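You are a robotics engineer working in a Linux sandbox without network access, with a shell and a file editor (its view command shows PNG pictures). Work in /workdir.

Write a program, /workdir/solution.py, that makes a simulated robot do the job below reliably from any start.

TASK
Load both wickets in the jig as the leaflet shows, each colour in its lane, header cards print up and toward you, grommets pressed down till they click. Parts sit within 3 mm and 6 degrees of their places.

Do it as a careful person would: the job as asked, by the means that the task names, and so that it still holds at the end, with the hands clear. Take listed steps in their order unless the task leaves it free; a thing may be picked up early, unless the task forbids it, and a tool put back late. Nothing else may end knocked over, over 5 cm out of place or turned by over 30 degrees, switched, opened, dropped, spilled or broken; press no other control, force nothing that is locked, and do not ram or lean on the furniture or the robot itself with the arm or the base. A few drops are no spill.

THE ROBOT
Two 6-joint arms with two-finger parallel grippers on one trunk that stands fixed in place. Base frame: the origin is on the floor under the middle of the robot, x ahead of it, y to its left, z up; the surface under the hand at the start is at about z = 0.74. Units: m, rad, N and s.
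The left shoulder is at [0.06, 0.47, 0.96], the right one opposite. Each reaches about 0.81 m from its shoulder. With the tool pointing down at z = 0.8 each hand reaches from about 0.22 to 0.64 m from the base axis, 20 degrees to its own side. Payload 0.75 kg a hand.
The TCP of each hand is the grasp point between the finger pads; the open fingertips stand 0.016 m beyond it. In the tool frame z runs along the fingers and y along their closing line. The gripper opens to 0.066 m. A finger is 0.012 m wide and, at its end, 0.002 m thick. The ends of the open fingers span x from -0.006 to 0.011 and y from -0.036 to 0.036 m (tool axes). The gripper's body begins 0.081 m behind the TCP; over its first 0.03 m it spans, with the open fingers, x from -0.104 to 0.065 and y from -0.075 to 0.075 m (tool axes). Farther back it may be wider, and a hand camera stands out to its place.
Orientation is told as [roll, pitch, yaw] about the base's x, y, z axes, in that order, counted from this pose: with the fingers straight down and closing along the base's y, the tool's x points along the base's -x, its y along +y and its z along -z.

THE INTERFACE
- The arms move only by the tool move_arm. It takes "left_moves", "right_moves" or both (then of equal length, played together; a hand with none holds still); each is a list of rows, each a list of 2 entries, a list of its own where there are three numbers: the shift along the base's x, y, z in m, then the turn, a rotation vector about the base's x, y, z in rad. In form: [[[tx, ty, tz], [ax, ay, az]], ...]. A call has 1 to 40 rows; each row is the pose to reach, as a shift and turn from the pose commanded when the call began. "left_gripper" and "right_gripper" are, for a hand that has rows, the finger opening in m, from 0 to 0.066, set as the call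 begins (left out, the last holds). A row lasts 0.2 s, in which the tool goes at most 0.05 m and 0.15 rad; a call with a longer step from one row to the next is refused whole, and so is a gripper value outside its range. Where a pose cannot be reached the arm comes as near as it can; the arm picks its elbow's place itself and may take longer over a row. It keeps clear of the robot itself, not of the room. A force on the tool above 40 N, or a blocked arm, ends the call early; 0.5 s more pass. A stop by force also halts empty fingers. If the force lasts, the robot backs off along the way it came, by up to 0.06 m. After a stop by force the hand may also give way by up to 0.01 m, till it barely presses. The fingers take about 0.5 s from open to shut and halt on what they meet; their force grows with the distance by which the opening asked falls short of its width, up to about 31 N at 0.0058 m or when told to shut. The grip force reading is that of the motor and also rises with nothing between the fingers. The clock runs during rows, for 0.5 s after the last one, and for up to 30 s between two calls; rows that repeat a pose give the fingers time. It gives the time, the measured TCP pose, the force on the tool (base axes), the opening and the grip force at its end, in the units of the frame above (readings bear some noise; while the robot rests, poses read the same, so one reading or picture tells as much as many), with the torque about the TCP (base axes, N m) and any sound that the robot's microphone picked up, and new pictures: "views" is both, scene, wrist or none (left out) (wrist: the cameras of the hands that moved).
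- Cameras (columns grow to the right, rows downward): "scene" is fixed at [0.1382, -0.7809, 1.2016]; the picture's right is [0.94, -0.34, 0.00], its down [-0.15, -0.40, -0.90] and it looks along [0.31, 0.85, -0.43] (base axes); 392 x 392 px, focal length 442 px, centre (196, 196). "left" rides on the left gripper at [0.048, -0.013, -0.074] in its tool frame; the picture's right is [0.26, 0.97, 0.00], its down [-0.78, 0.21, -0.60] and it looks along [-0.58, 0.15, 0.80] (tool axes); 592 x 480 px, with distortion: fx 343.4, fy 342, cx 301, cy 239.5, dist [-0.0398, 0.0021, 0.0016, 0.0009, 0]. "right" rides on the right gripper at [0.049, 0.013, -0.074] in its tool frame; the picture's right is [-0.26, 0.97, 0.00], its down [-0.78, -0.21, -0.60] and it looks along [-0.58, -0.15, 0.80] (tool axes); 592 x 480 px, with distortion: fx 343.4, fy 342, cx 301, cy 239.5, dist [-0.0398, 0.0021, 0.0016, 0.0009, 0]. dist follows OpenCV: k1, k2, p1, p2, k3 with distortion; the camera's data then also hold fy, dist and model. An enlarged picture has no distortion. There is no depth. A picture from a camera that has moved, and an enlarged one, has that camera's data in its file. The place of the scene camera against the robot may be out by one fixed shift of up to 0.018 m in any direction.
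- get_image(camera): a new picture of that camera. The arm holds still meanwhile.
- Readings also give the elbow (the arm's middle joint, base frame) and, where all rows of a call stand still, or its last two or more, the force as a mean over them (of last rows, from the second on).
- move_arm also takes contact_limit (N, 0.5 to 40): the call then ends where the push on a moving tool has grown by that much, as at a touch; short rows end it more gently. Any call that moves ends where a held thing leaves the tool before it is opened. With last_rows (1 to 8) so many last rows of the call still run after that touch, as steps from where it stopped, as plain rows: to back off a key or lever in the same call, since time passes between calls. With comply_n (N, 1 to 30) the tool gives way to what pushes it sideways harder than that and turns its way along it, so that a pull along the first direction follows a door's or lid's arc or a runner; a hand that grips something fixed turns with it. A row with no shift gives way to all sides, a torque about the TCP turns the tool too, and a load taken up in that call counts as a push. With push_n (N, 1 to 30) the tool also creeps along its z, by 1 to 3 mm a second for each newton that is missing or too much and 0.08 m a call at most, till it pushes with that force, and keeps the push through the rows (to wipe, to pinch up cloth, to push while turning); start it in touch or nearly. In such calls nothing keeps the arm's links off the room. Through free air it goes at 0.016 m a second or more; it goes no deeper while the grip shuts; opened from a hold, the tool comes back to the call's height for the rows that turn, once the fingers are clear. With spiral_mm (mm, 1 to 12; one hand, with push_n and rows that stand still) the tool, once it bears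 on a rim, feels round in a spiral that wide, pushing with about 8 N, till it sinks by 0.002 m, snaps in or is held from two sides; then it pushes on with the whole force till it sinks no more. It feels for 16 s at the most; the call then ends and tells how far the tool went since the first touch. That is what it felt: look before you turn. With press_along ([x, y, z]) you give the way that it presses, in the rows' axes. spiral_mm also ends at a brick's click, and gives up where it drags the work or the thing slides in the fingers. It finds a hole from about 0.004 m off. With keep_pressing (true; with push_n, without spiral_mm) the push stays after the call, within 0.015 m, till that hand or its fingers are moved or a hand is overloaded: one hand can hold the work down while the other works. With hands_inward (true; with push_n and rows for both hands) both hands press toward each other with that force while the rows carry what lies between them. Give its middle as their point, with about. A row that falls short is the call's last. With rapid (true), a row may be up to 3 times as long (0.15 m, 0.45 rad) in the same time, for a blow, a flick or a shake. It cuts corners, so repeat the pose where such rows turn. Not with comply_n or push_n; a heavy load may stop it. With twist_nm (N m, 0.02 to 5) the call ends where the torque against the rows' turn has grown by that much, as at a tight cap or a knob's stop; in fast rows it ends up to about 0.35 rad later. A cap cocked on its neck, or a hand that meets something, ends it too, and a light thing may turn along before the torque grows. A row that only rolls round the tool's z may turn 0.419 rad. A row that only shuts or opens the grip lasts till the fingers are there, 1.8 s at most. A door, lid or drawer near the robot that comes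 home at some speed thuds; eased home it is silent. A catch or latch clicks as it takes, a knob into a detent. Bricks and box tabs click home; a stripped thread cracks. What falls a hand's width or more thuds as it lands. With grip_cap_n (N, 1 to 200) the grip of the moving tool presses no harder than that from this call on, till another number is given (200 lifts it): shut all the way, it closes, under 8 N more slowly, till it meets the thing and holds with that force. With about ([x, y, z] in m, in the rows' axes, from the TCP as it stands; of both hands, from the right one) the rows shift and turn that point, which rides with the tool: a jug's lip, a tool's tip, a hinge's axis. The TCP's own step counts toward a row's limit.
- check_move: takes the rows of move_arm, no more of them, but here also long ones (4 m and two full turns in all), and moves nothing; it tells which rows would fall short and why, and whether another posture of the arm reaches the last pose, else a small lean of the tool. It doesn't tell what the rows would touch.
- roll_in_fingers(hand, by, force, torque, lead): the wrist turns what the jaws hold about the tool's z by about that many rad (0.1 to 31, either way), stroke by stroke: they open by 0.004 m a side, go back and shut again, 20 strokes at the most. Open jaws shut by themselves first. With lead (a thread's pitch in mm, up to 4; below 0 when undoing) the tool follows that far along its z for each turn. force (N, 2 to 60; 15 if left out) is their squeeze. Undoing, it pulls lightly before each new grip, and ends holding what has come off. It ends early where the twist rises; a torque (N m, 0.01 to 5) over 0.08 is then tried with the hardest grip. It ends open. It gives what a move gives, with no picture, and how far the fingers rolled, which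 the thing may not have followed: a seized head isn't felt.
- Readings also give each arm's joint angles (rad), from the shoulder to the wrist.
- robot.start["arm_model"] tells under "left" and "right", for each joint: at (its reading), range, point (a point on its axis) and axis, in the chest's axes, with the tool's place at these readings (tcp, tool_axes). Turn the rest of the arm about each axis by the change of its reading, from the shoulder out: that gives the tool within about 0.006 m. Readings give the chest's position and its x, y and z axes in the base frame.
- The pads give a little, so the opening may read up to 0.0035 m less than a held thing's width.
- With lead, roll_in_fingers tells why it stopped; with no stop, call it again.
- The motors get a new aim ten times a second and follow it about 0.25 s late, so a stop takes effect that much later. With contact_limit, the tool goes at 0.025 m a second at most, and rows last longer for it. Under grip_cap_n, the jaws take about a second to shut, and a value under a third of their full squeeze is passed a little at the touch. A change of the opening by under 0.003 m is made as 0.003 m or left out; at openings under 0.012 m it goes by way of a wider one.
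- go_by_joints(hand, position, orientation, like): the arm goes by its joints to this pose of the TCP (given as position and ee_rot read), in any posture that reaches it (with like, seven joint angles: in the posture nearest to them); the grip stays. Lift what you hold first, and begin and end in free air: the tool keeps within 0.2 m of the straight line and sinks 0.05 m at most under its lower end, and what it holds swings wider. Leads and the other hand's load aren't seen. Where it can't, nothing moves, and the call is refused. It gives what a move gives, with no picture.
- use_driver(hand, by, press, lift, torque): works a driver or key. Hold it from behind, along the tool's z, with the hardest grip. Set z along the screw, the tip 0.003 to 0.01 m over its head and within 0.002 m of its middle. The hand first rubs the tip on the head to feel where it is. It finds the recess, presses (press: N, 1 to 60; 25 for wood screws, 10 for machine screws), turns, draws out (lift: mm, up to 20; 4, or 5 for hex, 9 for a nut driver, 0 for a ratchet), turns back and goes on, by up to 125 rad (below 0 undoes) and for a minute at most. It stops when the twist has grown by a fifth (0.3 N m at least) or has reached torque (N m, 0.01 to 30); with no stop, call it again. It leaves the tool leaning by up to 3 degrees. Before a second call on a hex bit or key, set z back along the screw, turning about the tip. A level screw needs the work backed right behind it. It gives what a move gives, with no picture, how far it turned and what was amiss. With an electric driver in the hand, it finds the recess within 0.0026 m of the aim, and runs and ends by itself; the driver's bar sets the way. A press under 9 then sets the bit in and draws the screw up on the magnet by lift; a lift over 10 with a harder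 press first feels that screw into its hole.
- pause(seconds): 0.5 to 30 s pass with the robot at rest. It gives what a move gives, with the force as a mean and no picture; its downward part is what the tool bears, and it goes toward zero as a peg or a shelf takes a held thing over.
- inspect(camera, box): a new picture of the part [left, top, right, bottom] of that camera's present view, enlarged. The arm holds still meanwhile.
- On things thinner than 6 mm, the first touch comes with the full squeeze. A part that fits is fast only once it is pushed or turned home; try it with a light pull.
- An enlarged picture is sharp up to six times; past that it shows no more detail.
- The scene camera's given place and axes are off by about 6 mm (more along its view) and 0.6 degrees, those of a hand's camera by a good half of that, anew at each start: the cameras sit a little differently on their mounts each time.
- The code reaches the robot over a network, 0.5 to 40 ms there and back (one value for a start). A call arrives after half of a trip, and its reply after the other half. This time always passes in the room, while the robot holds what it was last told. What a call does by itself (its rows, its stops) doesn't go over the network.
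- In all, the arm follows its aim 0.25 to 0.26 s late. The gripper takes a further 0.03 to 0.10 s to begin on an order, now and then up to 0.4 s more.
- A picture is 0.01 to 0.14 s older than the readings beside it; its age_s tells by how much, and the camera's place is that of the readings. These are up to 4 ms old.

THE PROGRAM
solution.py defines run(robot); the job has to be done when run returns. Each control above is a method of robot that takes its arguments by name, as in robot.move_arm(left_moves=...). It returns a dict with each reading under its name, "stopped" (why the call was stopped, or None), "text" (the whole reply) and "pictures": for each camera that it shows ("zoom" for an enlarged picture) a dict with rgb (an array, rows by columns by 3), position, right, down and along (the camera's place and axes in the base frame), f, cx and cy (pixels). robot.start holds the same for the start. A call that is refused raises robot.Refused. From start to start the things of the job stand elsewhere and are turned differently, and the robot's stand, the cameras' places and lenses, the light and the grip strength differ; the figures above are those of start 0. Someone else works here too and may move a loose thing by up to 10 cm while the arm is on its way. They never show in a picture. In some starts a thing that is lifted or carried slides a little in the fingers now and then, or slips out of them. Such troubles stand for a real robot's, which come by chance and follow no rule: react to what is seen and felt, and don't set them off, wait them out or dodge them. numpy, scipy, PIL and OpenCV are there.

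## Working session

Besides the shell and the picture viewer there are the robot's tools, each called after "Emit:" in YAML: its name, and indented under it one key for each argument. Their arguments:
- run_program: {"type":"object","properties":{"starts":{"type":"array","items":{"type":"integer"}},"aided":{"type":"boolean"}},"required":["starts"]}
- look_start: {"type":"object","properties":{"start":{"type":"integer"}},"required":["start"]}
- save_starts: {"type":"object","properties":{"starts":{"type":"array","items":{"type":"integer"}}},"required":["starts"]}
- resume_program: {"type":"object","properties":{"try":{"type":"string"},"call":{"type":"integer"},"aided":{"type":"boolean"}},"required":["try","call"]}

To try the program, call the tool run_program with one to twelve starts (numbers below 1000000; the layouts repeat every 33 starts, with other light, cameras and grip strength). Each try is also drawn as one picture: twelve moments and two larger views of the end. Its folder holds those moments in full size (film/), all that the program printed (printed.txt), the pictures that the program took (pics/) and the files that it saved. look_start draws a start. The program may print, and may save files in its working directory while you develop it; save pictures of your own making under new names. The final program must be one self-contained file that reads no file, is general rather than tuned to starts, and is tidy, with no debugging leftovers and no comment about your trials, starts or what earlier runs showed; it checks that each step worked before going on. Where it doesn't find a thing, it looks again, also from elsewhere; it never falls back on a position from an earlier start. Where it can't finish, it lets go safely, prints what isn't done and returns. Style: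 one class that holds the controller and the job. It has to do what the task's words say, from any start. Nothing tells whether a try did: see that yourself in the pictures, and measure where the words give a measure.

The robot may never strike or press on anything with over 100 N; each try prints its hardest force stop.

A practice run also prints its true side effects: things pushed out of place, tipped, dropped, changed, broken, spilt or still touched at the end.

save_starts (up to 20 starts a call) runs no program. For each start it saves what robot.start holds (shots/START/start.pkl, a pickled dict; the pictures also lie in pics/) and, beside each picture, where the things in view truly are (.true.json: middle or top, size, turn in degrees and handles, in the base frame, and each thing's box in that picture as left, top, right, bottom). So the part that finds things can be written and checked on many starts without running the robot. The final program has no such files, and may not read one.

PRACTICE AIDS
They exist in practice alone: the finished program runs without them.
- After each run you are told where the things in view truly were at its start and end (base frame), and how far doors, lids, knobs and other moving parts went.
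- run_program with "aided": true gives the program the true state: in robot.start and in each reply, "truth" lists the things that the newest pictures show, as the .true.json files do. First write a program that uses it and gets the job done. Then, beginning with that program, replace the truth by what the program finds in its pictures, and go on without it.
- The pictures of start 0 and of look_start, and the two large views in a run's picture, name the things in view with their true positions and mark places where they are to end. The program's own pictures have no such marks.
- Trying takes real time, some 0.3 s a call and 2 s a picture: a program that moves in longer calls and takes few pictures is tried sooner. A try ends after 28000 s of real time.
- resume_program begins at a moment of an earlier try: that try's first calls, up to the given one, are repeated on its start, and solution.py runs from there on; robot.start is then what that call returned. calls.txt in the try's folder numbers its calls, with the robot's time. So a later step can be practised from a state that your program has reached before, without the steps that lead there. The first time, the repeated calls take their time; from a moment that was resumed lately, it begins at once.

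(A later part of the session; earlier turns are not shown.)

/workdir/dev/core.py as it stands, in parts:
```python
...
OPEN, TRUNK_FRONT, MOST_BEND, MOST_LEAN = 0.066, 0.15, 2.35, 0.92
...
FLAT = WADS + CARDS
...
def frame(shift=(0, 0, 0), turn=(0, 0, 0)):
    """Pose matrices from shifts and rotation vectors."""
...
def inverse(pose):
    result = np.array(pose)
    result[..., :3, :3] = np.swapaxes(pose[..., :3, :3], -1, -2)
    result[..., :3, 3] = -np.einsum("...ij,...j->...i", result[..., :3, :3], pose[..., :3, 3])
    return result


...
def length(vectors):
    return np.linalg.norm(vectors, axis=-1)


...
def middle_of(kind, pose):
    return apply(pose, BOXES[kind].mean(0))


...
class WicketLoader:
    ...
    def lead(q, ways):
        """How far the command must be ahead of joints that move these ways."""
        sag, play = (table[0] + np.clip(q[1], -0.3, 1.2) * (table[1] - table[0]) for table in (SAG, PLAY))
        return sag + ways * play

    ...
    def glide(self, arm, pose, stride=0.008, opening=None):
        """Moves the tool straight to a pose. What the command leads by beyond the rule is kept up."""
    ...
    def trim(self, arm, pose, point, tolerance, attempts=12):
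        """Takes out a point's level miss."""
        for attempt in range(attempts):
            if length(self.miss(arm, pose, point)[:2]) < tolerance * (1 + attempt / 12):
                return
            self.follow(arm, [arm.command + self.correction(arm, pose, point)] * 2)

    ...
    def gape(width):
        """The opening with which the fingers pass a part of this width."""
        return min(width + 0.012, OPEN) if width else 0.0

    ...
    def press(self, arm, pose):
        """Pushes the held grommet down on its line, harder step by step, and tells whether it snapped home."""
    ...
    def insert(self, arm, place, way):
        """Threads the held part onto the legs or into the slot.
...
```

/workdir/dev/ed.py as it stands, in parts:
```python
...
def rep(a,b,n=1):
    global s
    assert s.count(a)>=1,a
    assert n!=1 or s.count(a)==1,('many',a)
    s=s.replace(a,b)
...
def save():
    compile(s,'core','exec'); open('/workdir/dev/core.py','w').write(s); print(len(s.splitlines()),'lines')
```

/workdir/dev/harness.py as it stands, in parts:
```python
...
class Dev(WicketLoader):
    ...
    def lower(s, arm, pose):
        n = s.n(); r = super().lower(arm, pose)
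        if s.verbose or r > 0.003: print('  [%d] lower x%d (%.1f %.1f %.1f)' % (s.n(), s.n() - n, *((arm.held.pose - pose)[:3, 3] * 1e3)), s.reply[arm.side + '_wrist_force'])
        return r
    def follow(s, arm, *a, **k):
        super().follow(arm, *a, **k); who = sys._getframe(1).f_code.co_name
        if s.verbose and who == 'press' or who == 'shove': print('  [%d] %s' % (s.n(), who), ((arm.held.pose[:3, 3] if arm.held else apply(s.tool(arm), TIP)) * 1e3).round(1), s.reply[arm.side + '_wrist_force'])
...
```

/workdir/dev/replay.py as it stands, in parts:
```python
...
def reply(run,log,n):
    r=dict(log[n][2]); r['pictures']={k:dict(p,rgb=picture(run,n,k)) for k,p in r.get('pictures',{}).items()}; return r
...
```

```bash
cd /workdir; sed -n 1580,1990p dev/core.py
```

```text
            rest = self.miss(arm, frame(route.shift) @ start, TIP)[:3] * (1, 1, 0) @ arm.base[:3, :3]
            if length(rest) > 0.005 and np.hypot(*self.reply[arm.side + "_wrist_force"][:2]) < 16:
                rows = [[(share * rest).tolist(), [0, 0, 0]] for share in np.clip(np.linspace(-0.3, 1, 20), 0, 1)]
                self.read(self.robot.move_arm(**{arm.side + "_moves": rows}, push_n=4))
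        self.anchor(arm)
        thing.pose = frame(self.miss(arm, start, TIP)[:3] * (-1, -1, 0)) @ thing.pose
        self.let_go(arm)
        for other in light:
            spheres = self.part_spheres(other.kind, np.eye(4))
            if self.clearance(other.pose[None], spheres, solids_of([thing]), floor=-1) < 0:
                self.forget(other)
        self.confirm(arm, thing, 0.01)

    def pick(self, route):
        """Takes a part up and measures how it sits in the fingers."""
        self.grasp(route)
        self.rise(route.arm, 0.035, 0.005)
        self.check_grip(route.arm, self.look(route.arm))

    def leg_pivots(self, arm):
        """Frames on the held wicket's legs where the fingers pinch them."""
        _, aside, height = apply(inverse(arm.grip), TIP)
        return [arm.held.pose @ frame((0, y, height)) for y in (LEG_Y, -LEG_Y) if abs(y - aside) < 1.5 * LEG_Y]

    def check_twist(self, arm, view):
        """Notes it if a wicket has twisted between the pads. The greyness of its bar sets that off from the jig."""
        thing, (red, blue, _) = arm.held, self.tints(view)
        greyness = 300 * np.maximum(1 - np.hypot(red - GREY[0], blue - GREY[1]) / 0.35, 0)
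        view = Record(**{**vars(view), "image": np.dstack([view.image[..., ::2], greyness])})
        fits = [self.locate("wicket", thing.pose, [view], TWISTED, pivot, [thing]) for pivot in self.leg_pivots(arm)]
        fit = max(fits, key=lambda fit: fit.support)
        if fit.support > 0.7 and abs(twist(inverse(thing.pose) @ fit.pose)[5]) > 0.035:
            thing.pose, arm.grip = fit.pose, inverse(self.tool(arm, view.q)) @ fit.pose

    def check_grip(self, arm, view):
        """Measures how the held part sits in the fingers; where it has slid far, the fit is repeated from there.

        The least slip is believed unless a greater one fits clearly better, since distances show poorly.
        """
        thing, tool = arm.held, self.tool(arm, view.q)
        wire, rubber = thing.kind == "wicket", thing.kind == "grommet"
        force = self.reply[arm.side + "_grip_force"] * rubber
        if wire and arm.width > LEG_Y:
            self.check_twist(arm, view)
        for _ in range(3):
            squash = inverse(arm.grip) @ np.diag([1, 1 - SQUASH * force, 1, 1]) @ arm.grip
            slips = [(spread, tool @ frame(TIP)) for spread in (STEADY, COCKED if rubber else SLID)]
            if wire and arm.width < LEG_Y:  # held by one leg, it most likely twists about that
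                slips.insert(0, (TWISTED, self.leg_pivots(arm)[0]))
            fits = [self.locate(thing.kind, thing.pose @ squash, [view], *slip, [thing]) for slip in slips]
            scores = [(fit.support - 0.5) * min(fit.count / max(fits[0].count, 1), 1) for fit in fits]
            fit = fits[0] if scores[0] + (0.06 if wire else 0.02) > max(scores) else fits[np.argmax(scores)]
            if fit.support < 0.5:
                raise Trouble(f"the {thing.kind} doesn't show in the fingers")
            last, thing.pose = thing.pose, fit.pose @ np.linalg.inv(squash)
            arm.grip, slip = inverse(tool) @ thing.pose, twist(inverse(last) @ thing.pose)
            if fit is fits[0] or length(slip[:3]) < 0.005 and length(slip[3:]) < 0.07:
                return

    def lower(self, arm, pose):
        """Brings the held part to just over a pose, as near as the fingertips allow. Tells how far it fell short."""
        tips = apply(pose @ inverse(arm.grip), finger_blocks(arm.opening)[:2].reshape(-1, 3))
        bottom = apply(pose, corners(BOXES[arm.held.kind]))[:, 2].min()
        pose = raised(pose, max(bottom - tips[:, 2].min(), 0)) @ inverse(arm.grip)
        middle = apply(arm.grip, BOXES[arm.held.kind].mean(0))
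        self.glide(arm, raised(pose, 0.003), 0.004)
        for _ in range(6):
            self.trim(arm, pose, middle, 0.0007, 5)
            if self.miss(arm, pose, middle)[2] > -0.002:
                break
            self.nod(arm, -0.002)
        return -self.miss(arm, pose, middle)[2]

    def press(self, arm, pose):
        """Pushes the held grommet down on its line, harder step by step, and tells whether it snapped home."""
        point, snaps = arm.grip[:3, 3], self.snaps
        push = -2 * self.jacobian(arm, arm.q, point)[2] / STIFFNESS  # 2 N more
        self.set_fingers(arm, 0)
        for _ in range(20):
            self.follow(arm, [arm.command + push + self.correction(arm, pose, point)] * 2, 0.004)
            if self.snaps > snaps or self.reply[arm.side + "_wrist_force"][2] > 32:
                break
        arm.ways = np.zeros(6)
        self.follow(arm, [arm.q + self.lead(arm.q, arm.ways)] * 2, 0.01)
        self.trim(arm, pose, point, 0.0005, 6)
        return self.snaps > snaps

    def let_go(self, arm):
        """Opens the fingers and draws them up clear of the part."""
        arm.held = None
        self.set_fingers(arm, self.gape(arm.opening + 0.002))
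        self.nod(arm, 0.006)
        self.rise(arm, 0.045)
        self.set_fingers(arm, self.widest(self.tool(arm), min(arm.opening, OPEN)))

    def put_down(self, arm, spot):
        """Puts the held part down at a free spot."""
        self.go_over(arm, raised(spot, 0.03) @ inverse(arm.grip))
        with suppress(Trouble):
            self.check_grip(arm, self.look(arm))
        self.settle(arm, raised(spot, 0.012) @ inverse(arm.grip))
        self.lower(arm, spot)
        thing = arm.held
        self.let_go(arm)
        thing.pose, thing.astray = spot, True
        self.confirm(arm, thing, 0.002)

    def set_aside(self, arm):
        """Puts the held part down wherever it can be taken up afresh."""
        thing, solids = arm.held, self.solids(without=[arm.held])
        upright = thing.kind in FLAT or thing.kind == "grommet" and thing.pose[2, 2] > 0.7
        attitude = seats(thing.kind)[0] if upright else thing.pose
        spots, costs = self.spots(thing.kind, grounded(thing.kind, attitude), solids)
        hold = Record(poses=inverse(arm.grip)[None], widths=np.array([arm.opening]))
        costs += self.strain(arm, thing.kind, spots, hold, solids)[:, 0]
        if np.min(costs, initial=np.inf) == np.inf:
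            costs = length(spots[:, :3, 3] - thing.pose[:3, 3])
        self.rise(arm, max(0.1 - thing.pose[2, 3], 0))
        self.put_down(arm, spots[costs.argmin()])

    def measure_wicket(self, lane, view):
        """Measures how a wicket stands in its slot, from all views since it was last touched."""
        lane.views.append(view)
        guess, spread = lane.wicket.pose, (0.0007, 0.0005, 0.0007, 0.02, 0.04, 0.02)
        fit = self.locate("wicket", guess, lane.views, spread, guess, [lane.wicket])
        if fit.support > 0.5 and fit.count > 10:
            lane.wicket.pose = fit.pose

    def mouth(self, place, way):
        """The pose at which a part begins to go onto the legs or into the slot."""
        if place.kind == "wicket":
            return raised(place.pose, JIG_TOP - SLOT_FLOOR) @ way
        wicket = place.lane.wicket.pose
        turn = wrap(2 * heading(wicket)) / 2
        leg = (place.pose[1, 3] - place.lane.y) * np.sign(wicket[1, 1])
        return frame(apply(wicket, (0, leg, BOXES["wicket"][1, 2])), (0, 0, turn)) @ way

    def aim(self, arm, place, way):
        """Holds the part where the camera sees it beside its target, measures both, and gives the mouth."""
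        kind, mouth = place.kind, self.mouth(place, way)
        ahead = -(mouth @ inverse(arm.grip))[:3, 0] * (1, 1, 0)
        ahead /= length(ahead)
        if kind in FLAT:
            height = max(mouth[2, 3] - 0.014 - BOXES[kind][1, 2], place.pose[2, 3] + 0.012)
            beside = frame((0, 0, height - mouth[2, 3]) - 0.032 * ahead) @ mouth
        else:
            beside = frame(0.014 * ahead + (0, 0, 0.008)) @ mouth
        self.go_over(arm, raised(beside, mouth[2, 3] + 0.02 - beside[2, 3]) @ inverse(arm.grip))
        self.settle(arm, beside @ inverse(arm.grip))
        view = self.look(arm)
        self.check_grip(arm, view)
        if kind == "wicket":
            spread = (0.001, 0.001, 0.0007, 0.002, 0.002, 0.003)
            fit = self.locate("jig", np.eye(4), [view], spread, mouth, self.of_kind("jig"))
            return fit.pose @ mouth if fit.support > 0.6 else mouth
        self.measure_wicket(place.lane, view)
        mouth = self.mouth(place, way)
        self.rise(arm, mouth[2, 3] + 0.012 - arm.held.pose[2, 3])
        return mouth

    def thread(self, arm, mouth, depth):
        """Feeds the held part so deep through its mouth in short steps, on its line till it is guided or stalls."""
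        pose, point = mouth @ inverse(arm.grip), arm.grip[:3, 3]
        self.settle(arm, raised(pose, 0.008), point)
        arc = arm.base[:3, :3] @ self.jacobian(arm, arm.q, point)[:3, 1]
        aimed = np.inf
        for _ in range(24):
            height = -self.miss(arm, pose, point)[2]
            if height < -depth or height > aimed + 0.009:
                return
            aimed = min(aimed, height) - 0.002
            if height > -0.002:
                line = frame(arc / arc[2] * (height + 0.001)) @ pose
                self.trim(arm, line, point, 0.0005 + 0.1 * max(height - 0.002, 0), 8 if height > 0.001 else 1)
            self.nod(arm, -0.002)

    def insert(self, arm, place, way):
        """Threads the held part onto the legs or into the slot.

        Where it stalls, the height of the touch tells how far the camera misjudged its distance, and it
        is tried again, a little to each side. A wicket's distance is so unsure that it has to go down fully.
        A grommet that a stall has cocked in the fingers is given up, to be taken afresh.
        """
        wire, rubber, bias = place.kind == "wicket", place.kind == "grommet", np.zeros(3)
        depth, doubt = (0.011, 0.007) if wire else (0.006, 0 if rubber else 0.003)
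        turned = [(0, 0, 1), (0, 0, -1)] if wire else []
        offsets = [(0, 0, 0), (0, 0, 0), *turned, (1, 0, 0), (-1, 0, 0), (0, 1, 0), (0, -1, 0), (2, 0, 0), (-2, 0, 0)]
        for _ in offsets:
            mouth, (ahead, aside, turn) = self.aim(arm, place, way), offsets[place.stalls % len(offsets)]
            offset = 0.0013 * self.tool(arm)[:3, :2] @ (ahead, aside) * (1, 1, 0)
            self.thread(arm, frame(bias + offset) @ mouth @ spin(2, 0.07 * turn), depth + max(bias[2], 0))
            place.lane.views = []
            view = self.look(arm)
            self.check_grip(arm, view)
            height, sight = (arm.held.pose - mouth)[2, 3], (arm.held.pose - view.camera)[:3, 3]
            if height < min(bias[2], 0) - 0.75 * depth and not (wire and self.lower(arm, place.pose @ way) > 0.008):
                return
            bias = sight / min(sight[2], -0.05) * np.clip(height + 0.0007, -doubt, doubt)
            place.stalls += 1
            self.nod(arm, 0.012)
            self.rise(arm, 0.012)
            if rubber and arm.held.pose[2, 2] < np.cos(0.08):
                break
        raise Trouble(f"the {place.kind} doesn't go in")

    @staticmethod
    def is_threaded(thing, place):
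        """Whether a part is on the legs, or in the slot, of an open place."""
        top = JIG_TOP - 0.003 if place.kind == "wicket" else LEG_TOP - 0.007
        play = 0.005 if place.kind == "grommet" else 0.007
        return (thing.kind == place.kind and not place.thing and thing.pose[2, 3] < top
                and thing.pose[2, 2] > 0.9 and length((thing.pose - place.pose)[:2, 3]) < play)

    @staticmethod
    def misfit(thing, place):
        """How far a part's middle is from where it belongs."""
        return length(middle_of(thing.kind, thing.pose) - middle_of(place.kind, place.pose))

    def seat(self, arm, place):
        """Lowers the threaded part home, presses a grommet till it snaps, lets go, and measures how it sits."""
        thing, poses = arm.held, place.pose @ self.ways(place.kind)
        pose = poses[np.argmin(abs(wrap(heading(poses) - heading(thing.pose))))]
        self.lower(arm, pose)
        if thing.kind == "grommet" and not thing.snapped:
            thing.snapped = self.press(arm, pose @ inverse(arm.grip))
        self.let_go(arm)
        thing.pose, place.tries = pose, place.tries + 1
        views = [self.look(arm), self.look_at(arm, middle_of(thing.kind, pose), 0.18, -0.7 * arm.outward, 0.1)]
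        place.lane.views = [view for view in views if view]
        fit = self.fit_anyhow(thing.kind, pose, place.lane.views, 0.003 if thing.kind == "wicket" else 0.0015, [thing])
        if fit.support > 0.4:
            thing.pose = fit.pose
        elif not thing.snapped:
            self.forget(thing)
            raise Trouble(f"the {thing.kind} doesn't show in its place")
        if thing.kind == "wicket":
            place.lane.wicket = thing
        home = self.misfit(thing, place) < 0.0025 and thing.snapped == (thing.kind == "grommet")
        if home or place.tries >= 3:
            thing.placed, place.thing = True, thing

    # ---------------------------------------------------------------- the job

    def read_lanes(self, views):
        """Lays out the places of all parts in the leaflet's order; the labels tell each lane's colour."""
        def blueness(y):
            shares = grid(np.linspace(0.1, 0.9, 5), np.linspace(0.1, 0.9, 9), [0])
            spots = LABEL[0] + shares * (LABEL[1] - LABEL[0]) + (0, y, 0)
            return sum(values_at(view, self.likeness(view, "blue") - self.likeness(view, "pink"), spots).sum()
                       for view in views)

        blue = max((LANE_Y, -LANE_Y), key=blueness)
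        self.lanes = [Record(y=y, colour=colour, wicket=None, views=[]) for y, colour in zip((blue, -blue), WADS)]
        self.places, height = [], SLOT_FLOOR
        for layer in ("wicket", "backing", "wad", "wad", "header", "grommet"):
            for lane, leg in product(self.lanes, (LEG_Y, -LEG_Y) if layer == "grommet" else (0,)):
                kind = lane.colour if layer == "wad" else layer
                pose = frame((0, lane.y + leg, height))
                self.places.append(Record(kind=kind, lane=lane, pose=pose, thing=None, stalls=0, tries=0))
            height = JIG_TOP if layer == "wicket" else height + BOXES[kind][1, 2]

    def get_ready(self):
        """Calibrates both arms and finds all things."""
        views = []
        for arm in self.arms:
            self.anchor(arm)
        for arm in self.arms:
            views += self.prepare_arm(arm) + self.overview(arm)
        self.add("pedestal", self.arms[0].base @ frame((0, 0, TABLE_Z)))
        self.read_lanes(views)
        self.find_leaflet(views)
        for y in (0, 0.15, -0.15):
            if not self.of_kind("leaflet"):
                views += self.look_round(np.array([0.1, y, 0]), 0.4, 0)
                self.find_leaflet(views)
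        self.survey(views, TABLE, self.missing())
        self.check_holders()

    def recover(self):
        """Frees the hands after a trouble."""
        for arm in self.arms:
            if arm.held and arm.opening < arm.width / 2:
                self.lose(arm)
            if arm.held and not any(self.is_threaded(arm.held, place) for place in self.places):
                self.set_aside(arm)
            elif arm.opening < OPEN - 0.003:
                self.let_go(arm)

    def persist(self, step, *arguments):
        """Repeats a step till it tells that it is done; a posture in which it went wrong is shunned from then on."""
        for _ in range(20):
            try:
                self.recover()
                self.search()
                if step(*arguments):
                    return
            except self.failures as trouble:
                print("Trouble:", trouble)
                self.active.shunned.append(self.active.q)
        raise Trouble("too many troubles")

    def free(self, thing):
        """Brings a part that can't be taken to its place from where it lies into a better position."""
        route = self.grasp_for(thing, self.makeshift_holds(thing), self.solids(without=[thing]))
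        light = [other for other in self.loose("grommet") if other is not thing]
        for shift in self.ways_out(thing, self.solids(without=[thing, *light])) if route.cost > LAST_RESORT else ():
            stroke = self.stroke(thing, shift)
            if stroke.cost < np.inf:
                return self.shove(stroke, light)
        self.pick(route)
        self.set_aside(route.arm)

    def turn_over(self, thing):
        """Tips a header that lies print down past its edge and lets it fall on its other face."""
        kind, holds, solids = thing.kind, self.holds(thing.kind), self.solids(without=[thing])
        spots, cramped = self.spots(kind, seats(kind)[0], solids)
        spots = spots[np.argsort(cramped)[:400]] @ inverse(seats(kind)[0])
        spots = np.concatenate([raised(spots, height) @ grounded(kind, spin(1, tilt))
                                for height, tilt in product((0.015, 0.04), (1.9, -1.9))])
        picks = [self.strain(arm, kind, thing.pose[None], holds, solids)[0] for arm in self.arms]
        costs = np.array([pick + self.strain(arm, kind, spots, holds, solids, 0.2, 1.3)
                          for arm, pick in zip(self.arms, picks)])
        if costs.min() == np.inf:
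            return self.free(thing)
        arm, spot, hold = np.unravel_index(np.argmin(costs + 40 * spots[:, 2, 3:]), costs.shape)
        self.pick(Record(cost=costs.min(), arm=self.arms[arm], thing=thing,
                         hold=holds.poses[hold], width=holds.widths[hold]))
        self.put_down(self.arms[arm], spots[spot])

    def fetch_grommet(self):
        """Brings one far grommet near. True when there is none."""
        route = self.far_grommet()
        if route:
            self.pick(route)
            self.put_down(route.arm, route.spot)
        return not route

    def fill(self, place):
        """Does the next step toward having a part in a place. True when it is in."""
        for thing in self.loose(place.kind):
            if self.is_threaded(thing, place):
                if thing.kind in FLAT and self.misfit(thing, place) < 0.002:  # it has slipped right into its place
                    thing.placed, place.thing = True, thing
                else:
                    route = self.grasp_for(thing, self.holds(thing.kind), self.solids(without=[thing]))
                    self.grasp(route)
                    self.seat(route.arm, place)
                return thing.placed
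        route = self.choose(place)
        if route.thing.blank:
            self.turn_over(route.thing)
        elif route.cost == np.inf:
            self.free(route.thing)
        elif route.spot is None:
            self.pick(route)
            self.insert(route.arm, place, route.way)
            self.seat(route.arm, place)
        else:
            self.pick(route)
            self.put_down(route.arm, route.spot)
        return route.thing.placed

    def review(self):
        """Measures the uppermost parts, the headers and the grommets, once more."""
        for lane in self.lanes:
            target = np.array([-0.01, lane.y, 0.06])
            views = [self.look_at(self.nearest_arm(target), target, 0.2, yaw, -0.1) for yaw in (-0.6, 0.6)]
            views = [view for view in views if view]
            for place in self.places[-6:]:
                if place.lane is lane and views:
                    fit = self.fit_anyhow(place.kind, place.thing.pose, views, 0.0007, [place.thing])
                    if fit.support > 0.7 and fit.count > 30:
                        place.thing.pose = fit.pose
                    elif fit.support < 0.3 and fit.count > 30:
                        place.thing = None

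    def report(self):
        """Prints what isn't done."""
        faults = [] if self.places else ["nothing is loaded"]
        for place in self.places:
            name = f"the {place.kind} at height {place.pose[2, 3]:.3f} m in the {place.lane.colour} lane"
            if not place.thing:
                faults.append(f"{name} is missing")
            elif self.misfit(place.thing, place) > 0.003:
                faults.append(f"{name} is {1000 * self.misfit(place.thing, place):.0f} mm off")
            elif place.kind == "grommet" and not place.thing.snapped:
                faults.append(f"{name} didn't click")
        print("Not done: " + "; ".join(faults) if faults else "Done: both wickets are loaded.")

    def run(self):
        """Does the whole job and takes the hands away."""
        try:
            self.get_ready()
            for place in self.places:
                if place.kind != "grommet":
                    self.persist(self.fetch_grommet)
                self.persist(self.fill, place)
            self.review()
        except self.failures as trouble:
            print("Giving up:", trouble)
            with suppress(*self.failures):
                self.recover()
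        for arm in self.arms:
            with suppress(*self.failures):
                self.park(arm)
        self.report()


def run(robot):
    WicketLoader(robot).run()
```

```bash
cd /workdir; cat dev/ed.py; cat dev/build.py; ls dev/*.py | tr '\n' ' '; echo; cat dev/e14.py 2>/dev/null | head -120; diff dev/final_v3.py dev/core.py
```

```text
import re
s=open('/workdir/dev/core.py').read()
def rep(a,b,n=1):
    global s
    assert s.count(a)>=1,a
    assert n!=1 or s.count(a)==1,('many',a)
    s=s.replace(a,b)
def method(name,new):
    global s
    m=re.search(r'(    @staticmethod\n)?    def %s\(.*?\n(?=\n    (def |@|# ---)|\n\ndef )'%name,s,re.S)
    assert m,name
    s=s[:m.start()]+new.strip('\n')+'\n'+s[m.end():] if new else s[:m.start()]+s[m.end()+1:]
def save():
    compile(s,'core','exec'); open('/workdir/dev/core.py','w').write(s); print(len(s.splitlines()),'lines')
import sys
s=open('/workdir/dev/core.py').read()
if len(sys.argv)>1: s+=open('/workdir/dev/harness.py').read()+open(f'/workdir/dev/{sys.argv[1]}.py').read()
if len(sys.argv)>2: s+='\nSTATE=%r\n'%[open(f'/workdir/dev/state_{a}.txt').read() for a in sys.argv[2:]]
if len(sys.argv)>2: import os; s+='LAST=%s\n'%os.environ.get('LAST',-1)
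compile(s,'solution.py','exec'); open('/workdir/solution.py','w').write(s); print('built',len(s.splitlines()),'lines')
dev/a1.py dev/a10.py dev/a11.py dev/a12.py dev/a13.py dev/a14.py dev/a2.py dev/a3.py dev/a4.py dev/a5.py dev/a6.py dev/a7.py dev/a8.py dev/a9.py dev/b1.py dev/b2.py dev/b3.py dev/ba.py dev/build.py dev/calls.py dev/ckpt.py dev/collect.py dev/core.py dev/core_before_tidy.py dev/core_v1.py dev/core_v2.py dev/core_v3.py dev/core_v4a.py dev/crop.py dev/dry.py dev/dry2.py dev/e1.py dev/e10.py dev/e11.py dev/e12.py dev/e13.py dev/e14.py dev/e2.py dev/e3.py dev/e4.py dev/e5.py dev/e6.py dev/e7.py dev/e8.py dev/e9.py dev/ed.py dev/ends.py dev/exp_head.py dev/final_v1.py dev/final_v2.py dev/final_v3.py dev/gmap.py dev/gstat.py dev/gstat2.py dev/gstat3.py dev/harness.py dev/judge.py dev/kin.py dev/lseq.py dev/mont.py dev/moved.py dev/replay.py dev/seq.py dev/sf.py dev/stats.py dev/t1.py dev/t10.py dev/t11.py dev/t12.py dev/t13.py dev/t14.py dev/t15.py dev/t16.py dev/t17.py dev/t18.py dev/t19.py dev/t2.py dev/t20.py dev/t21.py dev/t22.py dev/t23.py dev/t24.py dev/t25.py dev/t3.py dev/t4.py dev/t5.py dev/t6.py dev/t7.py dev/t8.py dev/t9.py dev/tidy.py dev/useq.py dev/util.py dev/w1.py dev/w10.py dev/w11.py dev/w12.py dev/w1b.py dev/w2.py dev/w3.py dev/w4.py dev/w4b.py dev/w5.py dev/w5b.py dev/w6.py dev/w7.py dev/w8.py dev/w9.py dev/weval.py dev/wick.py dev/wset.py dev/wstat.py dev/wstat2.py dev/wstat3.py 
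VERBOSE = ()
class Enough(BaseException): pass
def experiment(job):
    job.verbose = False; old = job.recover; job.patience = 60; todo = set(globals().get('TODO', range(2, 10)))
    r = np.random.default_rng(int(1e4 * abs(job.robot.start['left_position'][0])))
    thread, lower = job.thread, job.lower; mark = [None, 0, 0]
    def recover():
        done = sum(bool(p.thing) for p in job.places)
        if mark[0] != done: mark[:] = done, len(LINES), job.patience
        if sum('SHOVE' in x or x.startswith('Trouble') for x in LINES[mark[1]:]) > 7 or job.places[max(globals().get('TODO', [9]))].thing: raise Enough
        job.patience = min(job.patience, 6) if mark[2] > 6 else job.patience
        if not job.patience and job.missing(): raise Enough
        if LINES and LINES[-1].startswith('Trouble: dropped'): job.patience = 6
        old()
    def drop(arm, how):
        print('  [%d] DROP' % job.n(), how, arm.held.kind, (arm.held.pose[:3, 3] * 1e3).round(1))
        job.set_fingers(arm, min(arm.opening + 0.008, 0.0625)); job.lose(arm); raise Trouble('dropped')
    def my_thread(arm, mouth, depth):
        if job.at in todo:
            todo.remove(job.at); how = r.choice(list('AABBCD'))
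            if how in 'AD':
                off = r.uniform(-1, 1, 3) * (0.005, 0.003, 0.002) if how == 'A' else r.uniform((-0.025, -0.003, 0), (-0.005, 0.003, 0.004))
                job.settle(arm, frame(off) @ raised(mouth, 0.008) @ inverse(arm.grip), arm.grip[:3, 3])
            elif how == 'B': thread(arm, mouth, r.uniform(-0.004, 0.005))
            else:
                thread(arm, mouth, depth); job.rise(arm, -r.uniform(0, 0.012), 0.004)
            drop(arm, how)
        thread(arm, mouth, depth)
    job.recover = recover; job.thread = my_thread
    with suppress(Enough): job.run()
    job.robot.get_image(camera='scene')
54a55,56
> LEG_TOP = SLOT_FLOOR + BOXES["wicket"][1, 2]
> PROP = BOXES["wicket"] + np.outer((-1, 1), (0.004, 0.004, 0))  # legs too thick to pass between a part's spheres
68a71
> GREY = (0.06, 0.04)
71c74
<            "header": (0.06, 0.04, 0.2), "leaflet": (0.06, 0.04, 0.05), "grommet": (0.92, -0.03, -1.9)}
---
>            "header": (*GREY, 0.2), "leaflet": (*GREY, 0.05), "grommet": (0.92, -0.03, -1.9)}
179a183,189
> def hanging(kind, pose):
>     """The poses in which a part can stick on the legs on its way down, tail low, from its pose at home."""
>     rises, tilts = grid(np.arange(0, LEG_TOP - pose[2, 3], 0.002), np.radians(np.arange(30))).T
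>     poses = frame(np.outer(rises, (0, 0, 1))) @ pose @ spin(1, -tilts)
>     return poses[rises + BOXES[kind][0, 0] * np.sin(tilts) > -0.002]
> 
> 
239a250,256
> def relief_of(solids, area):
>     """A map of the heights in and round an area (low and high x, y)."""
>     xs, ys = (np.arange(low - 0.1, high + 0.1, 0.002) for low, high in np.transpose(area))
>     heights = np.float32(ground(grid(xs, ys), solids)).reshape(len(xs), -1)
>     return Record(heights=heights, corner=np.float32([xs[0], ys[0]]), cell=0.002)
> 
> 
278c295,296
<         edges = rod_sides((0, -0.013, LEG_RADIUS), (0, 0.013, LEG_RADIUS), LEG_RADIUS, eye)
---
>         bar = rod_sides((0, -0.013, LEG_RADIUS), (0, 0.013, LEG_RADIUS), LEG_RADIUS, eye)
>         edges = 3 * bar  # it counts thrice, since it alone shows a twist
682,683c700,701
<     def likeness(view, kind):
<         """How well each pixel has the thing's colour, from -1 to 1; 0 where the fingers are."""
---
>     def tints(view):
>         """Each pixel's colour against the table's, as in COLOURS."""
685,686c703,708
<         want_red, want_blue, darkest = COLOURS[kind]
<         red, blue, strength = red - green, blue - green, float(np.hypot(want_red, want_blue))
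---
>         return red - green, blue - green, green
> 
>     def likeness(self, view, kind):
>         """How well each pixel has the thing's colour, from -1 to 1; 0 where the fingers are."""
>         (red, blue, green), (want_red, want_blue, darkest) = self.tints(view), COLOURS[kind]
>         strength = float(np.hypot(want_red, want_blue))
1016c1038,1039
<         return self.locate(kind, guess, views, (doubt, doubt, 0.0015, tilt, tilt, turn), frame(points.mean(0)), without)
---
>         rise = 0.0005 if kind in CARDS and guess[2, 3] > JIG_TOP - 0.004 else 0.0015  # heights are surest on the jig
>         return self.locate(kind, guess, views, (doubt, doubt, rise, tilt, tilt, turn), frame(points.mean(0)), without)
1061c1084
<         """Notes that the held part has slipped out."""
---
>         """Notes that the held part has slipped out, and may have knocked a wicket."""
1063a1087,1088
>         for lane in self.lanes:
>             lane.views = []
1146,1149c1171,1174
<         """The best fit, or None, of a thing that lies anyhow in the area: in its place, on the table or on others."""
<         xs, ys = (np.arange(low - 0.1, high + 0.1, 0.002) for low, high in np.transpose(area))
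<         heights = ground(grid(xs, ys), self.solids(without=self.of_kind("wicket", "leaflet")))
<         relief = Record(heights=np.float32(heights).reshape(len(xs), -1), corner=np.float32([xs[0], ys[0]]), cell=0.002)
---
>         """The best fit, or None, of a thing that lies anyhow in the area.
> 
>         It may be in its place or stuck on the way there, lie on the table or on others, or be propped on the legs.
>         """
1151,1152c1176,1178
<         if kind == "wicket" and guesses:
<             poses, clues = wedged(guesses[0]), [self.clues(view, kind, guesses[0], solids_of([])) for view in views]
---
>         if guesses:
>             poses = wedged(guesses[0]) if kind == "wicket" else hanging(kind, guesses[0])
>             clues = [self.clues(view, kind, guesses[0], solids_of([])) for view in views]
1154,1155c1180,1184
<         for seat in seats(kind):
<             guesses += self.likely_poses(kind, seat, views, area, relief)
---
>         solids = self.solids(without=self.of_kind("wicket", "leaflet"))
>         props = [planes(apply(wicket.pose, corners(PROP))) for wicket in self.of_kind("wicket")
>                  if kind in FLAT and (abs(wicket.pose[:2, 3] - area.mean(0)) < np.ptp(area, axis=0) / 2 + 0.1).all()]
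>         for seat, bearers in product(seats(kind), [solids, [*solids, *props]] if props else [solids]):
>             guesses += self.likely_poses(kind, seat, views, area, relief_of(bearers, area))
1177c1206,1214
<             self.add(kind, fit.pose, astray=True)
---
>             self.add(kind, self.let_down(kind, fit, views) if kind in FLAT else fit.pose, astray=True)
> 
>     def let_down(self, kind, fit, views):
>         """A flat part's pose at rest on what lies under it, unless the given free fit is far better."""
>         middle = middle_of(kind, fit.pose)[:2]
>         relief = relief_of(self.solids(without=self.of_kind("wicket", "leaflet")), [middle, middle])
>         guess = self.dropped(kind, seats(kind)[0], np.append(middle, heading(fit.pose))[None], relief)[0]
>         resting = self.fit_resting(kind, guess, views, 0.002)
>         return resting.pose if resting.support > fit.support - 0.2 else fit.pose
1456a1494,1496
>         if route.cost == np.inf:
>             self.forget(thing)
>             raise Trouble(f"the {thing.kind} can't be reached")
1558a1599,1613
>     def leg_pivots(self, arm):
>         """Frames on the held wicket's legs where the fingers pinch them."""
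>         _, aside, height = apply(inverse(arm.grip), TIP)
>         return [arm.held.pose @ frame((0, y, height)) for y in (LEG_Y, -LEG_Y) if abs(y - aside) < 1.5 * LEG_Y]
> 
>     def check_twist(self, arm, view):
>         """Notes it if a wicket has twisted between the pads. The greyness of its bar sets that off from the jig."""
>         thing, (red, blue, _) = arm.held, self.tints(view)
>         greyness = 300 * np.maximum(1 - np.hypot(red - GREY[0], blue - GREY[1]) / 0.35, 0)
>         view = Record(**{**vars(view), "image": np.dstack([view.image[..., ::2], greyness])})
>         fits = [self.locate("wicket", thing.pose, [view], TWISTED, pivot, [thing]) for pivot in self.leg_pivots(arm)]
>         fit = max(fits, key=lambda fit: fit.support)
>         if fit.support > 0.7 and abs(twist(inverse(thing.pose) @ fit.pose)[5]) > 0.035:
>             thing.pose, arm.grip = fit.pose, inverse(self.tool(arm, view.q)) @ fit.pose
> 
1566a1622,1623
>         if wire and arm.width > LEG_Y:
>             self.check_twist(arm, view)
1570,1572c1627,1628
<             if wire:  # held by one leg, it most likely twists about that
<                 pinch = thing.pose @ frame((0, 0, apply(inverse(arm.grip), TIP)[2]))
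<                 slips.insert(0 if arm.width < LEG_Y else 2, (TWISTED, pinch))
---
>             if wire and arm.width < LEG_Y:  # held by one leg, it most likely twists about that
>                 slips.insert(0, (TWISTED, self.leg_pivots(arm)[0]))
1732c1788
<         top = JIG_TOP if place.kind == "wicket" else SLOT_FLOOR + BOXES["wicket"][1, 2]
---
>         top = JIG_TOP - 0.003 if place.kind == "wicket" else LEG_TOP - 0.007
1734c1790
<         return (thing.kind == place.kind and not place.thing and thing.pose[2, 3] < top - 0.003
---
>         return (thing.kind == place.kind and not place.thing and thing.pose[2, 3] < top
1833,1835d1888
<         if route.cost == np.inf:
<             self.forget(thing)
<             raise Trouble(f"the {thing.kind} can't be reached")
1852c1905,1906
<         self.pick(Record(arm=self.arms[arm], thing=thing, hold=holds.poses[hold], width=holds.widths[hold]))
---
>         self.pick(Record(cost=costs.min(), arm=self.arms[arm], thing=thing,
>                          hold=holds.poses[hold], width=holds.widths[hold]))
1867,1869c1921,1926
<                 route = self.grasp_for(thing, self.holds(thing.kind), self.solids(without=[thing]))
<                 self.grasp(route)
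<                 self.seat(route.arm, place)
---
>                 if thing.kind in FLAT and self.misfit(thing, place) < 0.002:  # it has slipped right into its place
>                     thing.placed, place.thing = True, thing
>                 else:
>                     route = self.grasp_for(thing, self.holds(thing.kind), self.solids(without=[thing]))
>                     self.grasp(route)
>                     self.seat(route.arm, place)
```

```bash
cd /workdir; ls runs | tail -30; cat dev/t13.py; cat dev/t24.py
```

```text
063_start228
064_start330
064_start331
064_start333
064_start334
064_start335
064_start336
064_start337
064_start338
064_start340
064_start342
064_start344
065_start1
065_start12
065_start15
065_start17
065_start2
065_start3
065_start5
065_start8
066_start1
066_start12
066_start15
066_start18
066_start19
066_start22
066_start24
066_start25
066_start26
066_start8
import sys,json; sys.path.insert(0,'/workdir/dev')
from replay import *
m=module(); J=json.load(open('/workdir/dev/jigs.json'))
def setup(run,k):
    D=loadlog(run); e=D['extra'][k]; job=m.WicketLoader(m.Record(start=reply(run,D['log'],0),Refused=KeyError))
    for a,d in zip(job.arms,e['arms']): vars(a).update(d)
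    job.things=[m.Record(**t) for t in e['things']]; job.places=[m.Record(kind=k,pose=p,thing=None) for k,p in e['places']]; views=[]
    for n,side,q,opening in e['views']:
        arm=job.arms[side=='right']; im=cv2.remap(picture(run,n,side).astype('f4'),*arm.rectify,cv2.INTER_CUBIC,borderMode=cv2.BORDER_REPLICATE)
        v=m.Record(arm=arm,q=q,n=n,opening=opening,image=cv2.GaussianBlur(im,(0,0),.7),focal=arm.focal,centre=arm.centre,camera=job.tool(arm,q)@arm.mount); job.mask_fingers(v); job.mask_known(v); views.append(v)
    return job,e,views
if __name__=='__main__':
  ims=[]
  for s,c in((5,(.538,-.187,.742)),(10,(.366,.002,.768)),(11,(.568,-.031,.781)),(12,(.643,.074,.742))):
    job,e,views=setup(f'034_start{s}',0); p=np.subtract(c,(*J[str(s)],.74)); print(s,(e['area']*1e3).round().tolist(),(p*1e3).round())
    for v in views:
        u=m.project(v,m.apply(m.inverse(v.camera),p)); z=1.5
        ims.append(cv2.warpAffine(np.clip(v.image*(.6+.4*v.free[...,None]),0,255).astype('u1'),np.array([[z,0,150-z*u[0]],[0,z,130-z*u[1]]]),(300,260),flags=cv2.INTER_CUBIC))
  mont(ims,3,fn='/workdir/dev/t.png')
"""anyhow fit against re-dropped resting fit, for the FOUND flat parts of logged runs"""
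import sys,json,re; sys.path.insert(0,'/workdir/dev')
from replay import *
from t13 import setup,m,J
J.update({'3':(.48,.15),'4':(.48,-.1)})
np.set_printoptions(precision=1,suppress=True)
for run in sys.argv[1:]:
  for d in sorted(glob.glob(f'/workdir/runs/{run}*')):
    run=os.path.basename(d); D=loadlog(run); o=np.array([*J[str(int(run.split('start')[1])%33)],.74])
    L=open(d+'/dev.txt').read().split('\n'); B=[i for i,l in enumerate(L) if 'best_fit' in l]
    for k,i in enumerate(B):
        if 'FOUND' not in L[i+1] or D['extra'][k]['kind'] not in m.FLAT: continue
        job,e,views=setup(run,k); kind=e['kind']
        n0=int(re.search(r'#(\d+)',L[i])[1]); cnt=len(re.findall(r' \d\.\d\d',L[i].split('->')[0])); got=np.array(re.search(r'\[([^\]]*)\] y',L[i+1].split('FOUND')[1])[1].split(),float)
        f=min(D['fits'][n0:n0+cnt],key=lambda f:np.abs((m.middle_of(kind,f['pose'])*1e3).round()-got).sum()-f['support'])
        pose=f['pose']; c=m.middle_of(kind,pose)
        T=[t for v in e['views'] for t in D['log'][v[0]][2].get('truth') or [] if kind in t['name']]
        if not T: continue
        t=min(T,key=lambda t:np.linalg.norm(c+o-t['centre']))
        rel=m.relief_of(job.solids(without=job.of_kind('wicket','leaflet')),e['area'])
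        g=job.dropped(kind,m.seats(kind)[0],np.array([[*c[:2],m.heading(pose)]]),rel)[0]
        a=job.fit_anyhow(kind,pose,views,1e-4); r=job.fit_resting(kind,g,views,.002)
        s=lambda p:'%s t%.0f'%((m.middle_of(kind,p)+o-t['centre'])*1e3,np.degrees(np.arccos(min(p[2,2],1))))
        print(run,e['views'][-1][0],kind[:4],'true t%d'%t['tilt'],'| any %.2f'%f['support'],s(pose),'| rest %.2f'%r.support,s(r.pose),'| d %.2f'%(r.support-f['support']),flush=True)
```

```bash
cd /workdir; cat > /tmp/fix.py <<'EOF'
import sys; sys.path.insert(0,'/workdir/dev')
import ed
from ed import rep, save
rep('''command=None, ways=np.zeros(6), held=None, grip=None, width=0.0, sightings=[], shunned=[])''',
    '''command=None, ways=np.zeros(6), stopped=False, held=None, grip=None, width=0.0,
                      sightings=[], shunned=[])''')
rep('''                reason = self.reply["stopped"]
''','''                reason, arm.stopped = self.reply["stopped"], True
''')
rep('''    def set_fingers(self, arm, opening, squeeze=200):''','''    def relax(self, arm):
        """Takes back the command to where the arm is, so that it no longer pushes."""
        arm.ways = np.zeros(6)
        self.follow(arm, [arm.q + self.lead(arm.q, arm.ways)] * 2, 0.01)

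    def set_fingers(self, arm, opening, squeeze=200):''')
rep('''        arm.ways = np.zeros(6)
        self.follow(arm, [arm.q + self.lead(arm.q, arm.ways)] * 2, 0.01)
        self.trim(arm, pose, point, 0.0005, 6)
''','''        self.relax(arm)
        self.trim(arm, pose, point, 0.0005, 6)
''')
rep('''        arm.held = None
        self.set_fingers(arm, self.gape(arm.opening + 0.002))
''','''        arm.held, arm.stopped = None, False
        self.set_fingers(arm, self.gape(arm.opening + 0.002))
''')
rep('''            elif arm.opening < OPEN - 0.003:
''','''            elif arm.opening < OPEN - 0.003 or arm.stopped:
''')
rep('''        self.lower(arm, pose)
        if thing.kind == "grommet" and not thing.snapped:
            thing.snapped = self.press(arm, pose @ inverse(arm.grip))
''','''        if thing.kind in FLAT and thing.pose[2, 2] < np.cos(0.1):  # it would jam on the legs unless levelled first
            self.glide(arm, frame((thing.pose - pose)[:3, 3]) @ pose @ inverse(arm.grip), 0.004)
        shortfall = self.lower(arm, pose)
        if thing.kind == "grommet" and not thing.snapped:
            thing.snapped = self.press(arm, pose @ inverse(arm.grip))
        elif shortfall > 0.003:
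            self.relax(arm)
''')
rep('''        """A flat part's pose at rest on what lies under it, unless the given free fit is far better."""''',
    '''        """A flat part's pose at rest on what lies under it, unless the given free fit is far from that or better."""''')
rep('''        return resting.pose if resting.support > fit.support - 0.2 else fit.pose
''','''        near = length(middle_of(kind, resting.pose) - middle_of(kind, fit.pose)) < 0.01
        alike = near and resting.pose[:3, 2] @ fit.pose[:3, 2] > np.cos(0.26)
        return resting.pose if alike and resting.support > fit.support - 0.2 else fit.pose
''')
save()
EOF
python /tmp/fix.py; cat dev/harness.py | head -150; grep -l "best_fit.*wicket" runs/0[45]*/dev.txt runs/06*/dev.txt 2>/dev/null | head -60
```

```text
2000 lines


# ======================= DEV HARNESS =======================
import pickle, time, traceback, sys
np.set_printoptions(precision=4, suppress=True, linewidth=200)
class Tap:
    """logs all calls; pictures are stored in the run's pics folder anyway"""
    def __init__(s, robot):
        s._r = robot; s.start = robot.start; s.Refused = robot.Refused; s.log = [('start', {}, s.strip(robot.start))]
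    def strip(s, r):
        d = dict(r); d['pictures'] = {k: {a: b for a, b in p.items() if a != 'rgb'} for k, p in r.get('pictures', {}).items()}
        return d
    def __getattr__(s, name):
        f = getattr(s._r, name)
        def g(**k):
            try: r = f(**k)
            except s.Refused as e:
                s.log.append((name, k, {'refused': str(e)})); print('REFUSED', name, e); raise
            s.log.append((name, k, s.strip(r)))
            if r.get('stopped'): print('  [%d] STOPPED' % (len(s.log) - 1), r['stopped'])
            odd = [x[:120] for x in r.get('text', '').split('\n') if x and not x.startswith(('left', 'right', 'chest', 'time', 'truth', 'stopped', 'stops so far', 'force stops', 'taken', 'heard: snap'))]
            if odd: print('  [%d] TEXT' % (len(s.log) - 1), odd)
            return r
        return g
def draw(view, kind, pose, solids=np.zeros((0, 6, 4)), im=None, col=(0, 255, 0)):
    if im is None: im = np.ascontiguousarray(np.clip(view.image * (0.6 + 0.4 * view.free[..., None]), 0, 255).astype('u1'))
    P, D = WicketLoader.visible_edges(view, kind, pose, solids, 5)
    for u in project(view, apply(inverse(view.camera) @ pose, P)):
        if abs(u).max() < 2000: cv2.circle(im, (int(u[0] + .5), int(u[1] + .5)), 0, col, -1)
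    return im
def desc(r):
    h=r.hold; x=-h[:3,0]; tip=apply(h,TIP)
    yaw=np.degrees(np.arctan2(-h[0,1],h[1,1])); lean=np.degrees(np.arcsin(x[2]))
    return '%s %s c%.1f y%.0f l%.0f at(%.0f,%.0f,%.0f)%s'%(r.thing.kind[:4],r.arm.side[0],r.cost,yaw,lean,*(tip*1e3),'' if r.spot is None else ' VIA(%.0f,%.0f,%.0f,%.0f)'%(*(r.spot[:3,3]*1e3),np.degrees(heading(r.spot))))
def six(T):
    d=twist(T); return '(%.1f %.1f %.1f|%.1f %.1f %.1f)'%(*(d[:3]*1e3),*np.degrees(d[3:]))
class Dev(WicketLoader):
    verbose = True
    fits = None
    def n(s): return len(s.robot.log) - 1
    def look(s, arm):
        v = super().look(arm); v.n = s.n(); return v
    def locate(s, kind, guess, views, spread, *a, **k):
        t = time.time(); f = super().locate(kind, guess, views, spread, *a, **k)
        if s.fits is None: s.fits = []
        s.fits.append(dict(kind=kind, guess=guess, pose=f.pose, support=f.support, views=[(v.n, v.arm.side, v.camera.copy(), v.focal, v.centre) for v in views]))
        if s.verbose:
            print('  [%d] #%d %s %s s%.2f n%d c%.1f %s' % (s.n(), len(s.fits) - 1, sys._getframe(1).f_code.co_name[:9], kind[:4], f.support, f.count, f.colour, six(inverse(guess) @ f.pose)))
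        return f
    def truth_of(s, thing):
        if getattr(s, 'slot', None) is None: s.slot = inverse(s.arms[0].base)[:3, 3]; s.slot = np.array([0.48 if s.slot[0] < 0.505 else 0.53, round(s.slot[1] / 0.05) * 0.05, 0.74])
        key = {'holder': 'holder', 'leaflet': 'leaflet', 'rest': 'rest'}.get(thing.kind, thing.kind)
        c = s.slot + middle_of(thing.kind, thing.pose)
        for l in s.robot.log[::-1]:
            if l[2].get('pictures'):
                T = [t for t in l[2].get('truth') or [] if key in t['name']]
                if T:
                    t = min(T, key=lambda t: length(c - t['centre'])); return 'true%s y%.0f t%.0f' % (((t['centre'] - c) * 1e3).round(), t['yaw'] + 90, t['tilt'])
                return ''
        return ''
    def add(s, kind, pose, astray=False):
        t = super().add(kind, pose, astray)
        if astray: print('  [%d] FOUND' % s.n(), kind, (middle_of(kind, pose) * 1e3).round(), 'y%.0f t%.0f' % (np.degrees(heading(pose)), np.degrees(np.arccos(pose[2, 2]))), s.truth_of(t))
        return t
    def best_fit(s, kind, views, area):
        t = time.time(); n = len(s.fits or []); f = super().best_fit(kind, views, area)
        print('  [%d] best_fit %s %.0fs #%d' % (s.n(), kind, time.time() - t, n), ' '.join('%.2f' % f['support'] for f in s.fits[n:]), '-> %.2f' % f.support if f else '')
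        s.extra = getattr(s, 'extra', None) or []
        s.extra.append(dict(kind=kind, area=area, views=[(v.n, v.arm.side, v.q, v.opening) for v in views], things=[dict(vars(t)) for t in s.things], places=[(p.kind, p.pose) for p in s.places if not p.thing],
                            arms=[{k: getattr(a, k) for k in ('base', 'offsets', 'mount', 'table_colour')} for a in s.arms]))
        return f
    def fill(s, place):
        s.verbose = place.kind in VERBOSE; s.at = [p is place for p in s.places].index(True)
        return super().fill(place)
    def travel(s, arm, goal, opening=None):
        drops = s.__dict__.setdefault('drops', {k: list(v) for k, v in globals().get('DROPS', {}).items()}); at = getattr(s, 'at', None)
        if arm.held and drops.get(at):
            share = drops[at].pop(0); follow = s.follow
            def cut(arm, wp, stride, opening):
                wp = np.array(wp); path = np.vstack([np.linspace(a, b, 20) for a, b in zip(wp, wp[1:])])
                d = np.cumsum(np.append(0, length(np.diff(s.tool(arm, path)[:, :2, 3], axis=0)) + 1e-5))
                follow(arm, list(path[:max(2, np.searchsorted(d, share * d[-1]))][::5]), stride)
            s.follow = cut
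            try: super().travel(arm, goal, opening)
            finally: del s.follow
            print('  [%d] DROP' % s.n(), arm.held.kind, (middle_of(arm.held.kind, arm.held.pose) * 1e3).round())
            s.set_fingers(arm, min(arm.opening + 0.012, OPEN)); s.set_fingers(arm, 0)
            raise Trouble('dropped')
        super().travel(arm, goal, opening)
    def grasp(s, r):
        print('[%d] PICK' % s.n(), desc(r) if hasattr(r, 'spot') else 'AGAIN ' + r.thing.kind); return super().grasp(r)
    def shows_print(s, view, header):
        r = super().shows_print(view, header)
        spots = grid(np.linspace(-0.016, -0.012, 5), np.linspace(-0.018, 0.018, 73), [BOXES["header"][1, 2]])
        pixels = project(view, apply(inverse(view.camera) @ header.pose, spots)).reshape(5, -1, 2)
        shades = np.log(sample(view.image, pixels)[..., 0] + 4)
        print("  [%d] PRINT %.3f %.2f" % (s.n(), np.percentile(abs(shades - cv2.blur(shades, (9, 1))), 60), sample(view.free, pixels).mean()))
        if globals().get('FLIP') and not getattr(s, 'flipped', 0): s.flipped = 1; return False
        return r
    def put_down(s, arm, spot):
        print('  [%d] put_down' % s.n(), six(spot)); super().put_down(arm, spot)
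    def shove(s, route, light):
        thing = route.thing; p = thing.pose; print('[%d] SHOVE' % s.n(), route.shift * 1e3); super().shove(route, light); print('  [%d] shoved' % s.n(), six(inverse(p) @ thing.pose))
    def seat(s, arm, place):
        t = arm.held; super().seat(arm, place); f = s.fits[-1]
        print('  [%d] seated' % s.n(), ((middle_of(t.kind, t.pose) - middle_of(t.kind, place.pose)) * 1e3).round(1), 's%.2f' % f['support'], s.truth_of(t), 'snap' * t.snapped)
    def thread(s, arm, mouth, depth):
        n = s.n(); super().thread(arm, mouth, depth)
        print('  [%d] thread x%d (%.1f %.1f %.1f)' % (s.n(), s.n() - n, *((arm.held.pose - mouth)[:3, 3] * 1e3)))
    def lower(s, arm, pose):
        n = s.n(); r = super().lower(arm, pose)
        if s.verbose or r > 0.003: print('  [%d] lower x%d (%.1f %.1f %.1f)' % (s.n(), s.n() - n, *((arm.held.pose - pose)[:3, 3] * 1e3)), s.reply[arm.side + '_wrist_force'])
        return r
    def follow(s, arm, *a, **k):
        super().follow(arm, *a, **k); who = sys._getframe(1).f_code.co_name
        if s.verbose and who == 'press' or who == 'shove': print('  [%d] %s' % (s.n(), who), ((arm.held.pose[:3, 3] if arm.held else apply(s.tool(arm), TIP)) * 1e3).round(1), s.reply[arm.side + '_wrist_force'])
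    def read(s, reply):
        r = super().read(reply)
        if sys._getframe(1).f_code.co_name == 'shove': print('  [%d] shove' % s.n(), (apply(s.tool(s.active), TIP) * 1e3).round(1), s.reply[s.active.side + '_wrist_force'])
        return r
    def set_fingers(s, arm, o, *a):
        super().set_fingers(arm, o, *a)
        if s.verbose and o == 0: print('  [%d] shut %.1f mm %.0f N' % (s.n(), arm.opening * 1e3, s.reply[arm.side + '_grip_force']))
_print = print; LINES = []
def print(*a):
    LINES.append(' '.join(map(str, a)))
    if len(a) == 2 and isinstance(a[1], Exception) and not isinstance(a[1], Trouble): LINES.append(traceback.format_exc())
def restore(tap):
    import base64, zlib
    states = [pickle.loads(zlib.decompress(base64.b64decode(x))) for x in STATE]
    state = min(states, key=lambda d: sum(length(a.q - np.array(tap.start[a.side + '_joint angles'])[a.joints] * a.signs) for a in d['arms']))
    job = Dev.__new__(Dev); job.__dict__.update(state); job.robot = tap; job.failures = (Trouble, tap.Refused, ValueError, IndexError, cv2.error); job.drops = {}; job.flipped = 1
    for arm in job.arms: arm.rectify = Dev.describe_arm(arm.side, job.start0).rectify
    job.read(tap.start); job.get_ready = lambda: None
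    fill = job.fill; job.fill = lambda place: bool(place.thing) or fill(place)
    return job
def run(robot):
    tap = Tap(robot); job = restore(tap) if 'STATE' in globals() else Dev(tap); t = time.time(); LINES.clear()
    try: experiment(job)
    except Exception: print(traceback.format_exc()); _print(LINES[-1][-600:])
    finally:
        if type(robot).__name__ == 'Fake': _print('\n'.join(LINES))
    _print('real %.0f s' % (time.time() - t), [x[:70] for x in LINES if x.startswith(('Trouble', 'Giving', 'Not done', 'Done'))][:8])
    if type(robot).__name__ != 'Fake':
        open('dev.txt', 'w').write('\n'.join(LINES) + '\n')
        pickle.dump(dict(log=tap.log, fits=job.fits, extra=getattr(job, 'extra', None)), open('log.pkl', 'wb'))
    return job
runs/047_start34/dev.txt
runs/047_start38/dev.txt
runs/047_start45/dev.txt
runs/047_start51/dev.txt
runs/047_start56/dev.txt
runs/047_start62/dev.txt
runs/048_start38/dev.txt
runs/049_start45/dev.txt
runs/060_start134/dev.txt
runs/061_start134/dev.txt
runs/066_start12/dev.txt
runs/066_start15/dev.txt
```

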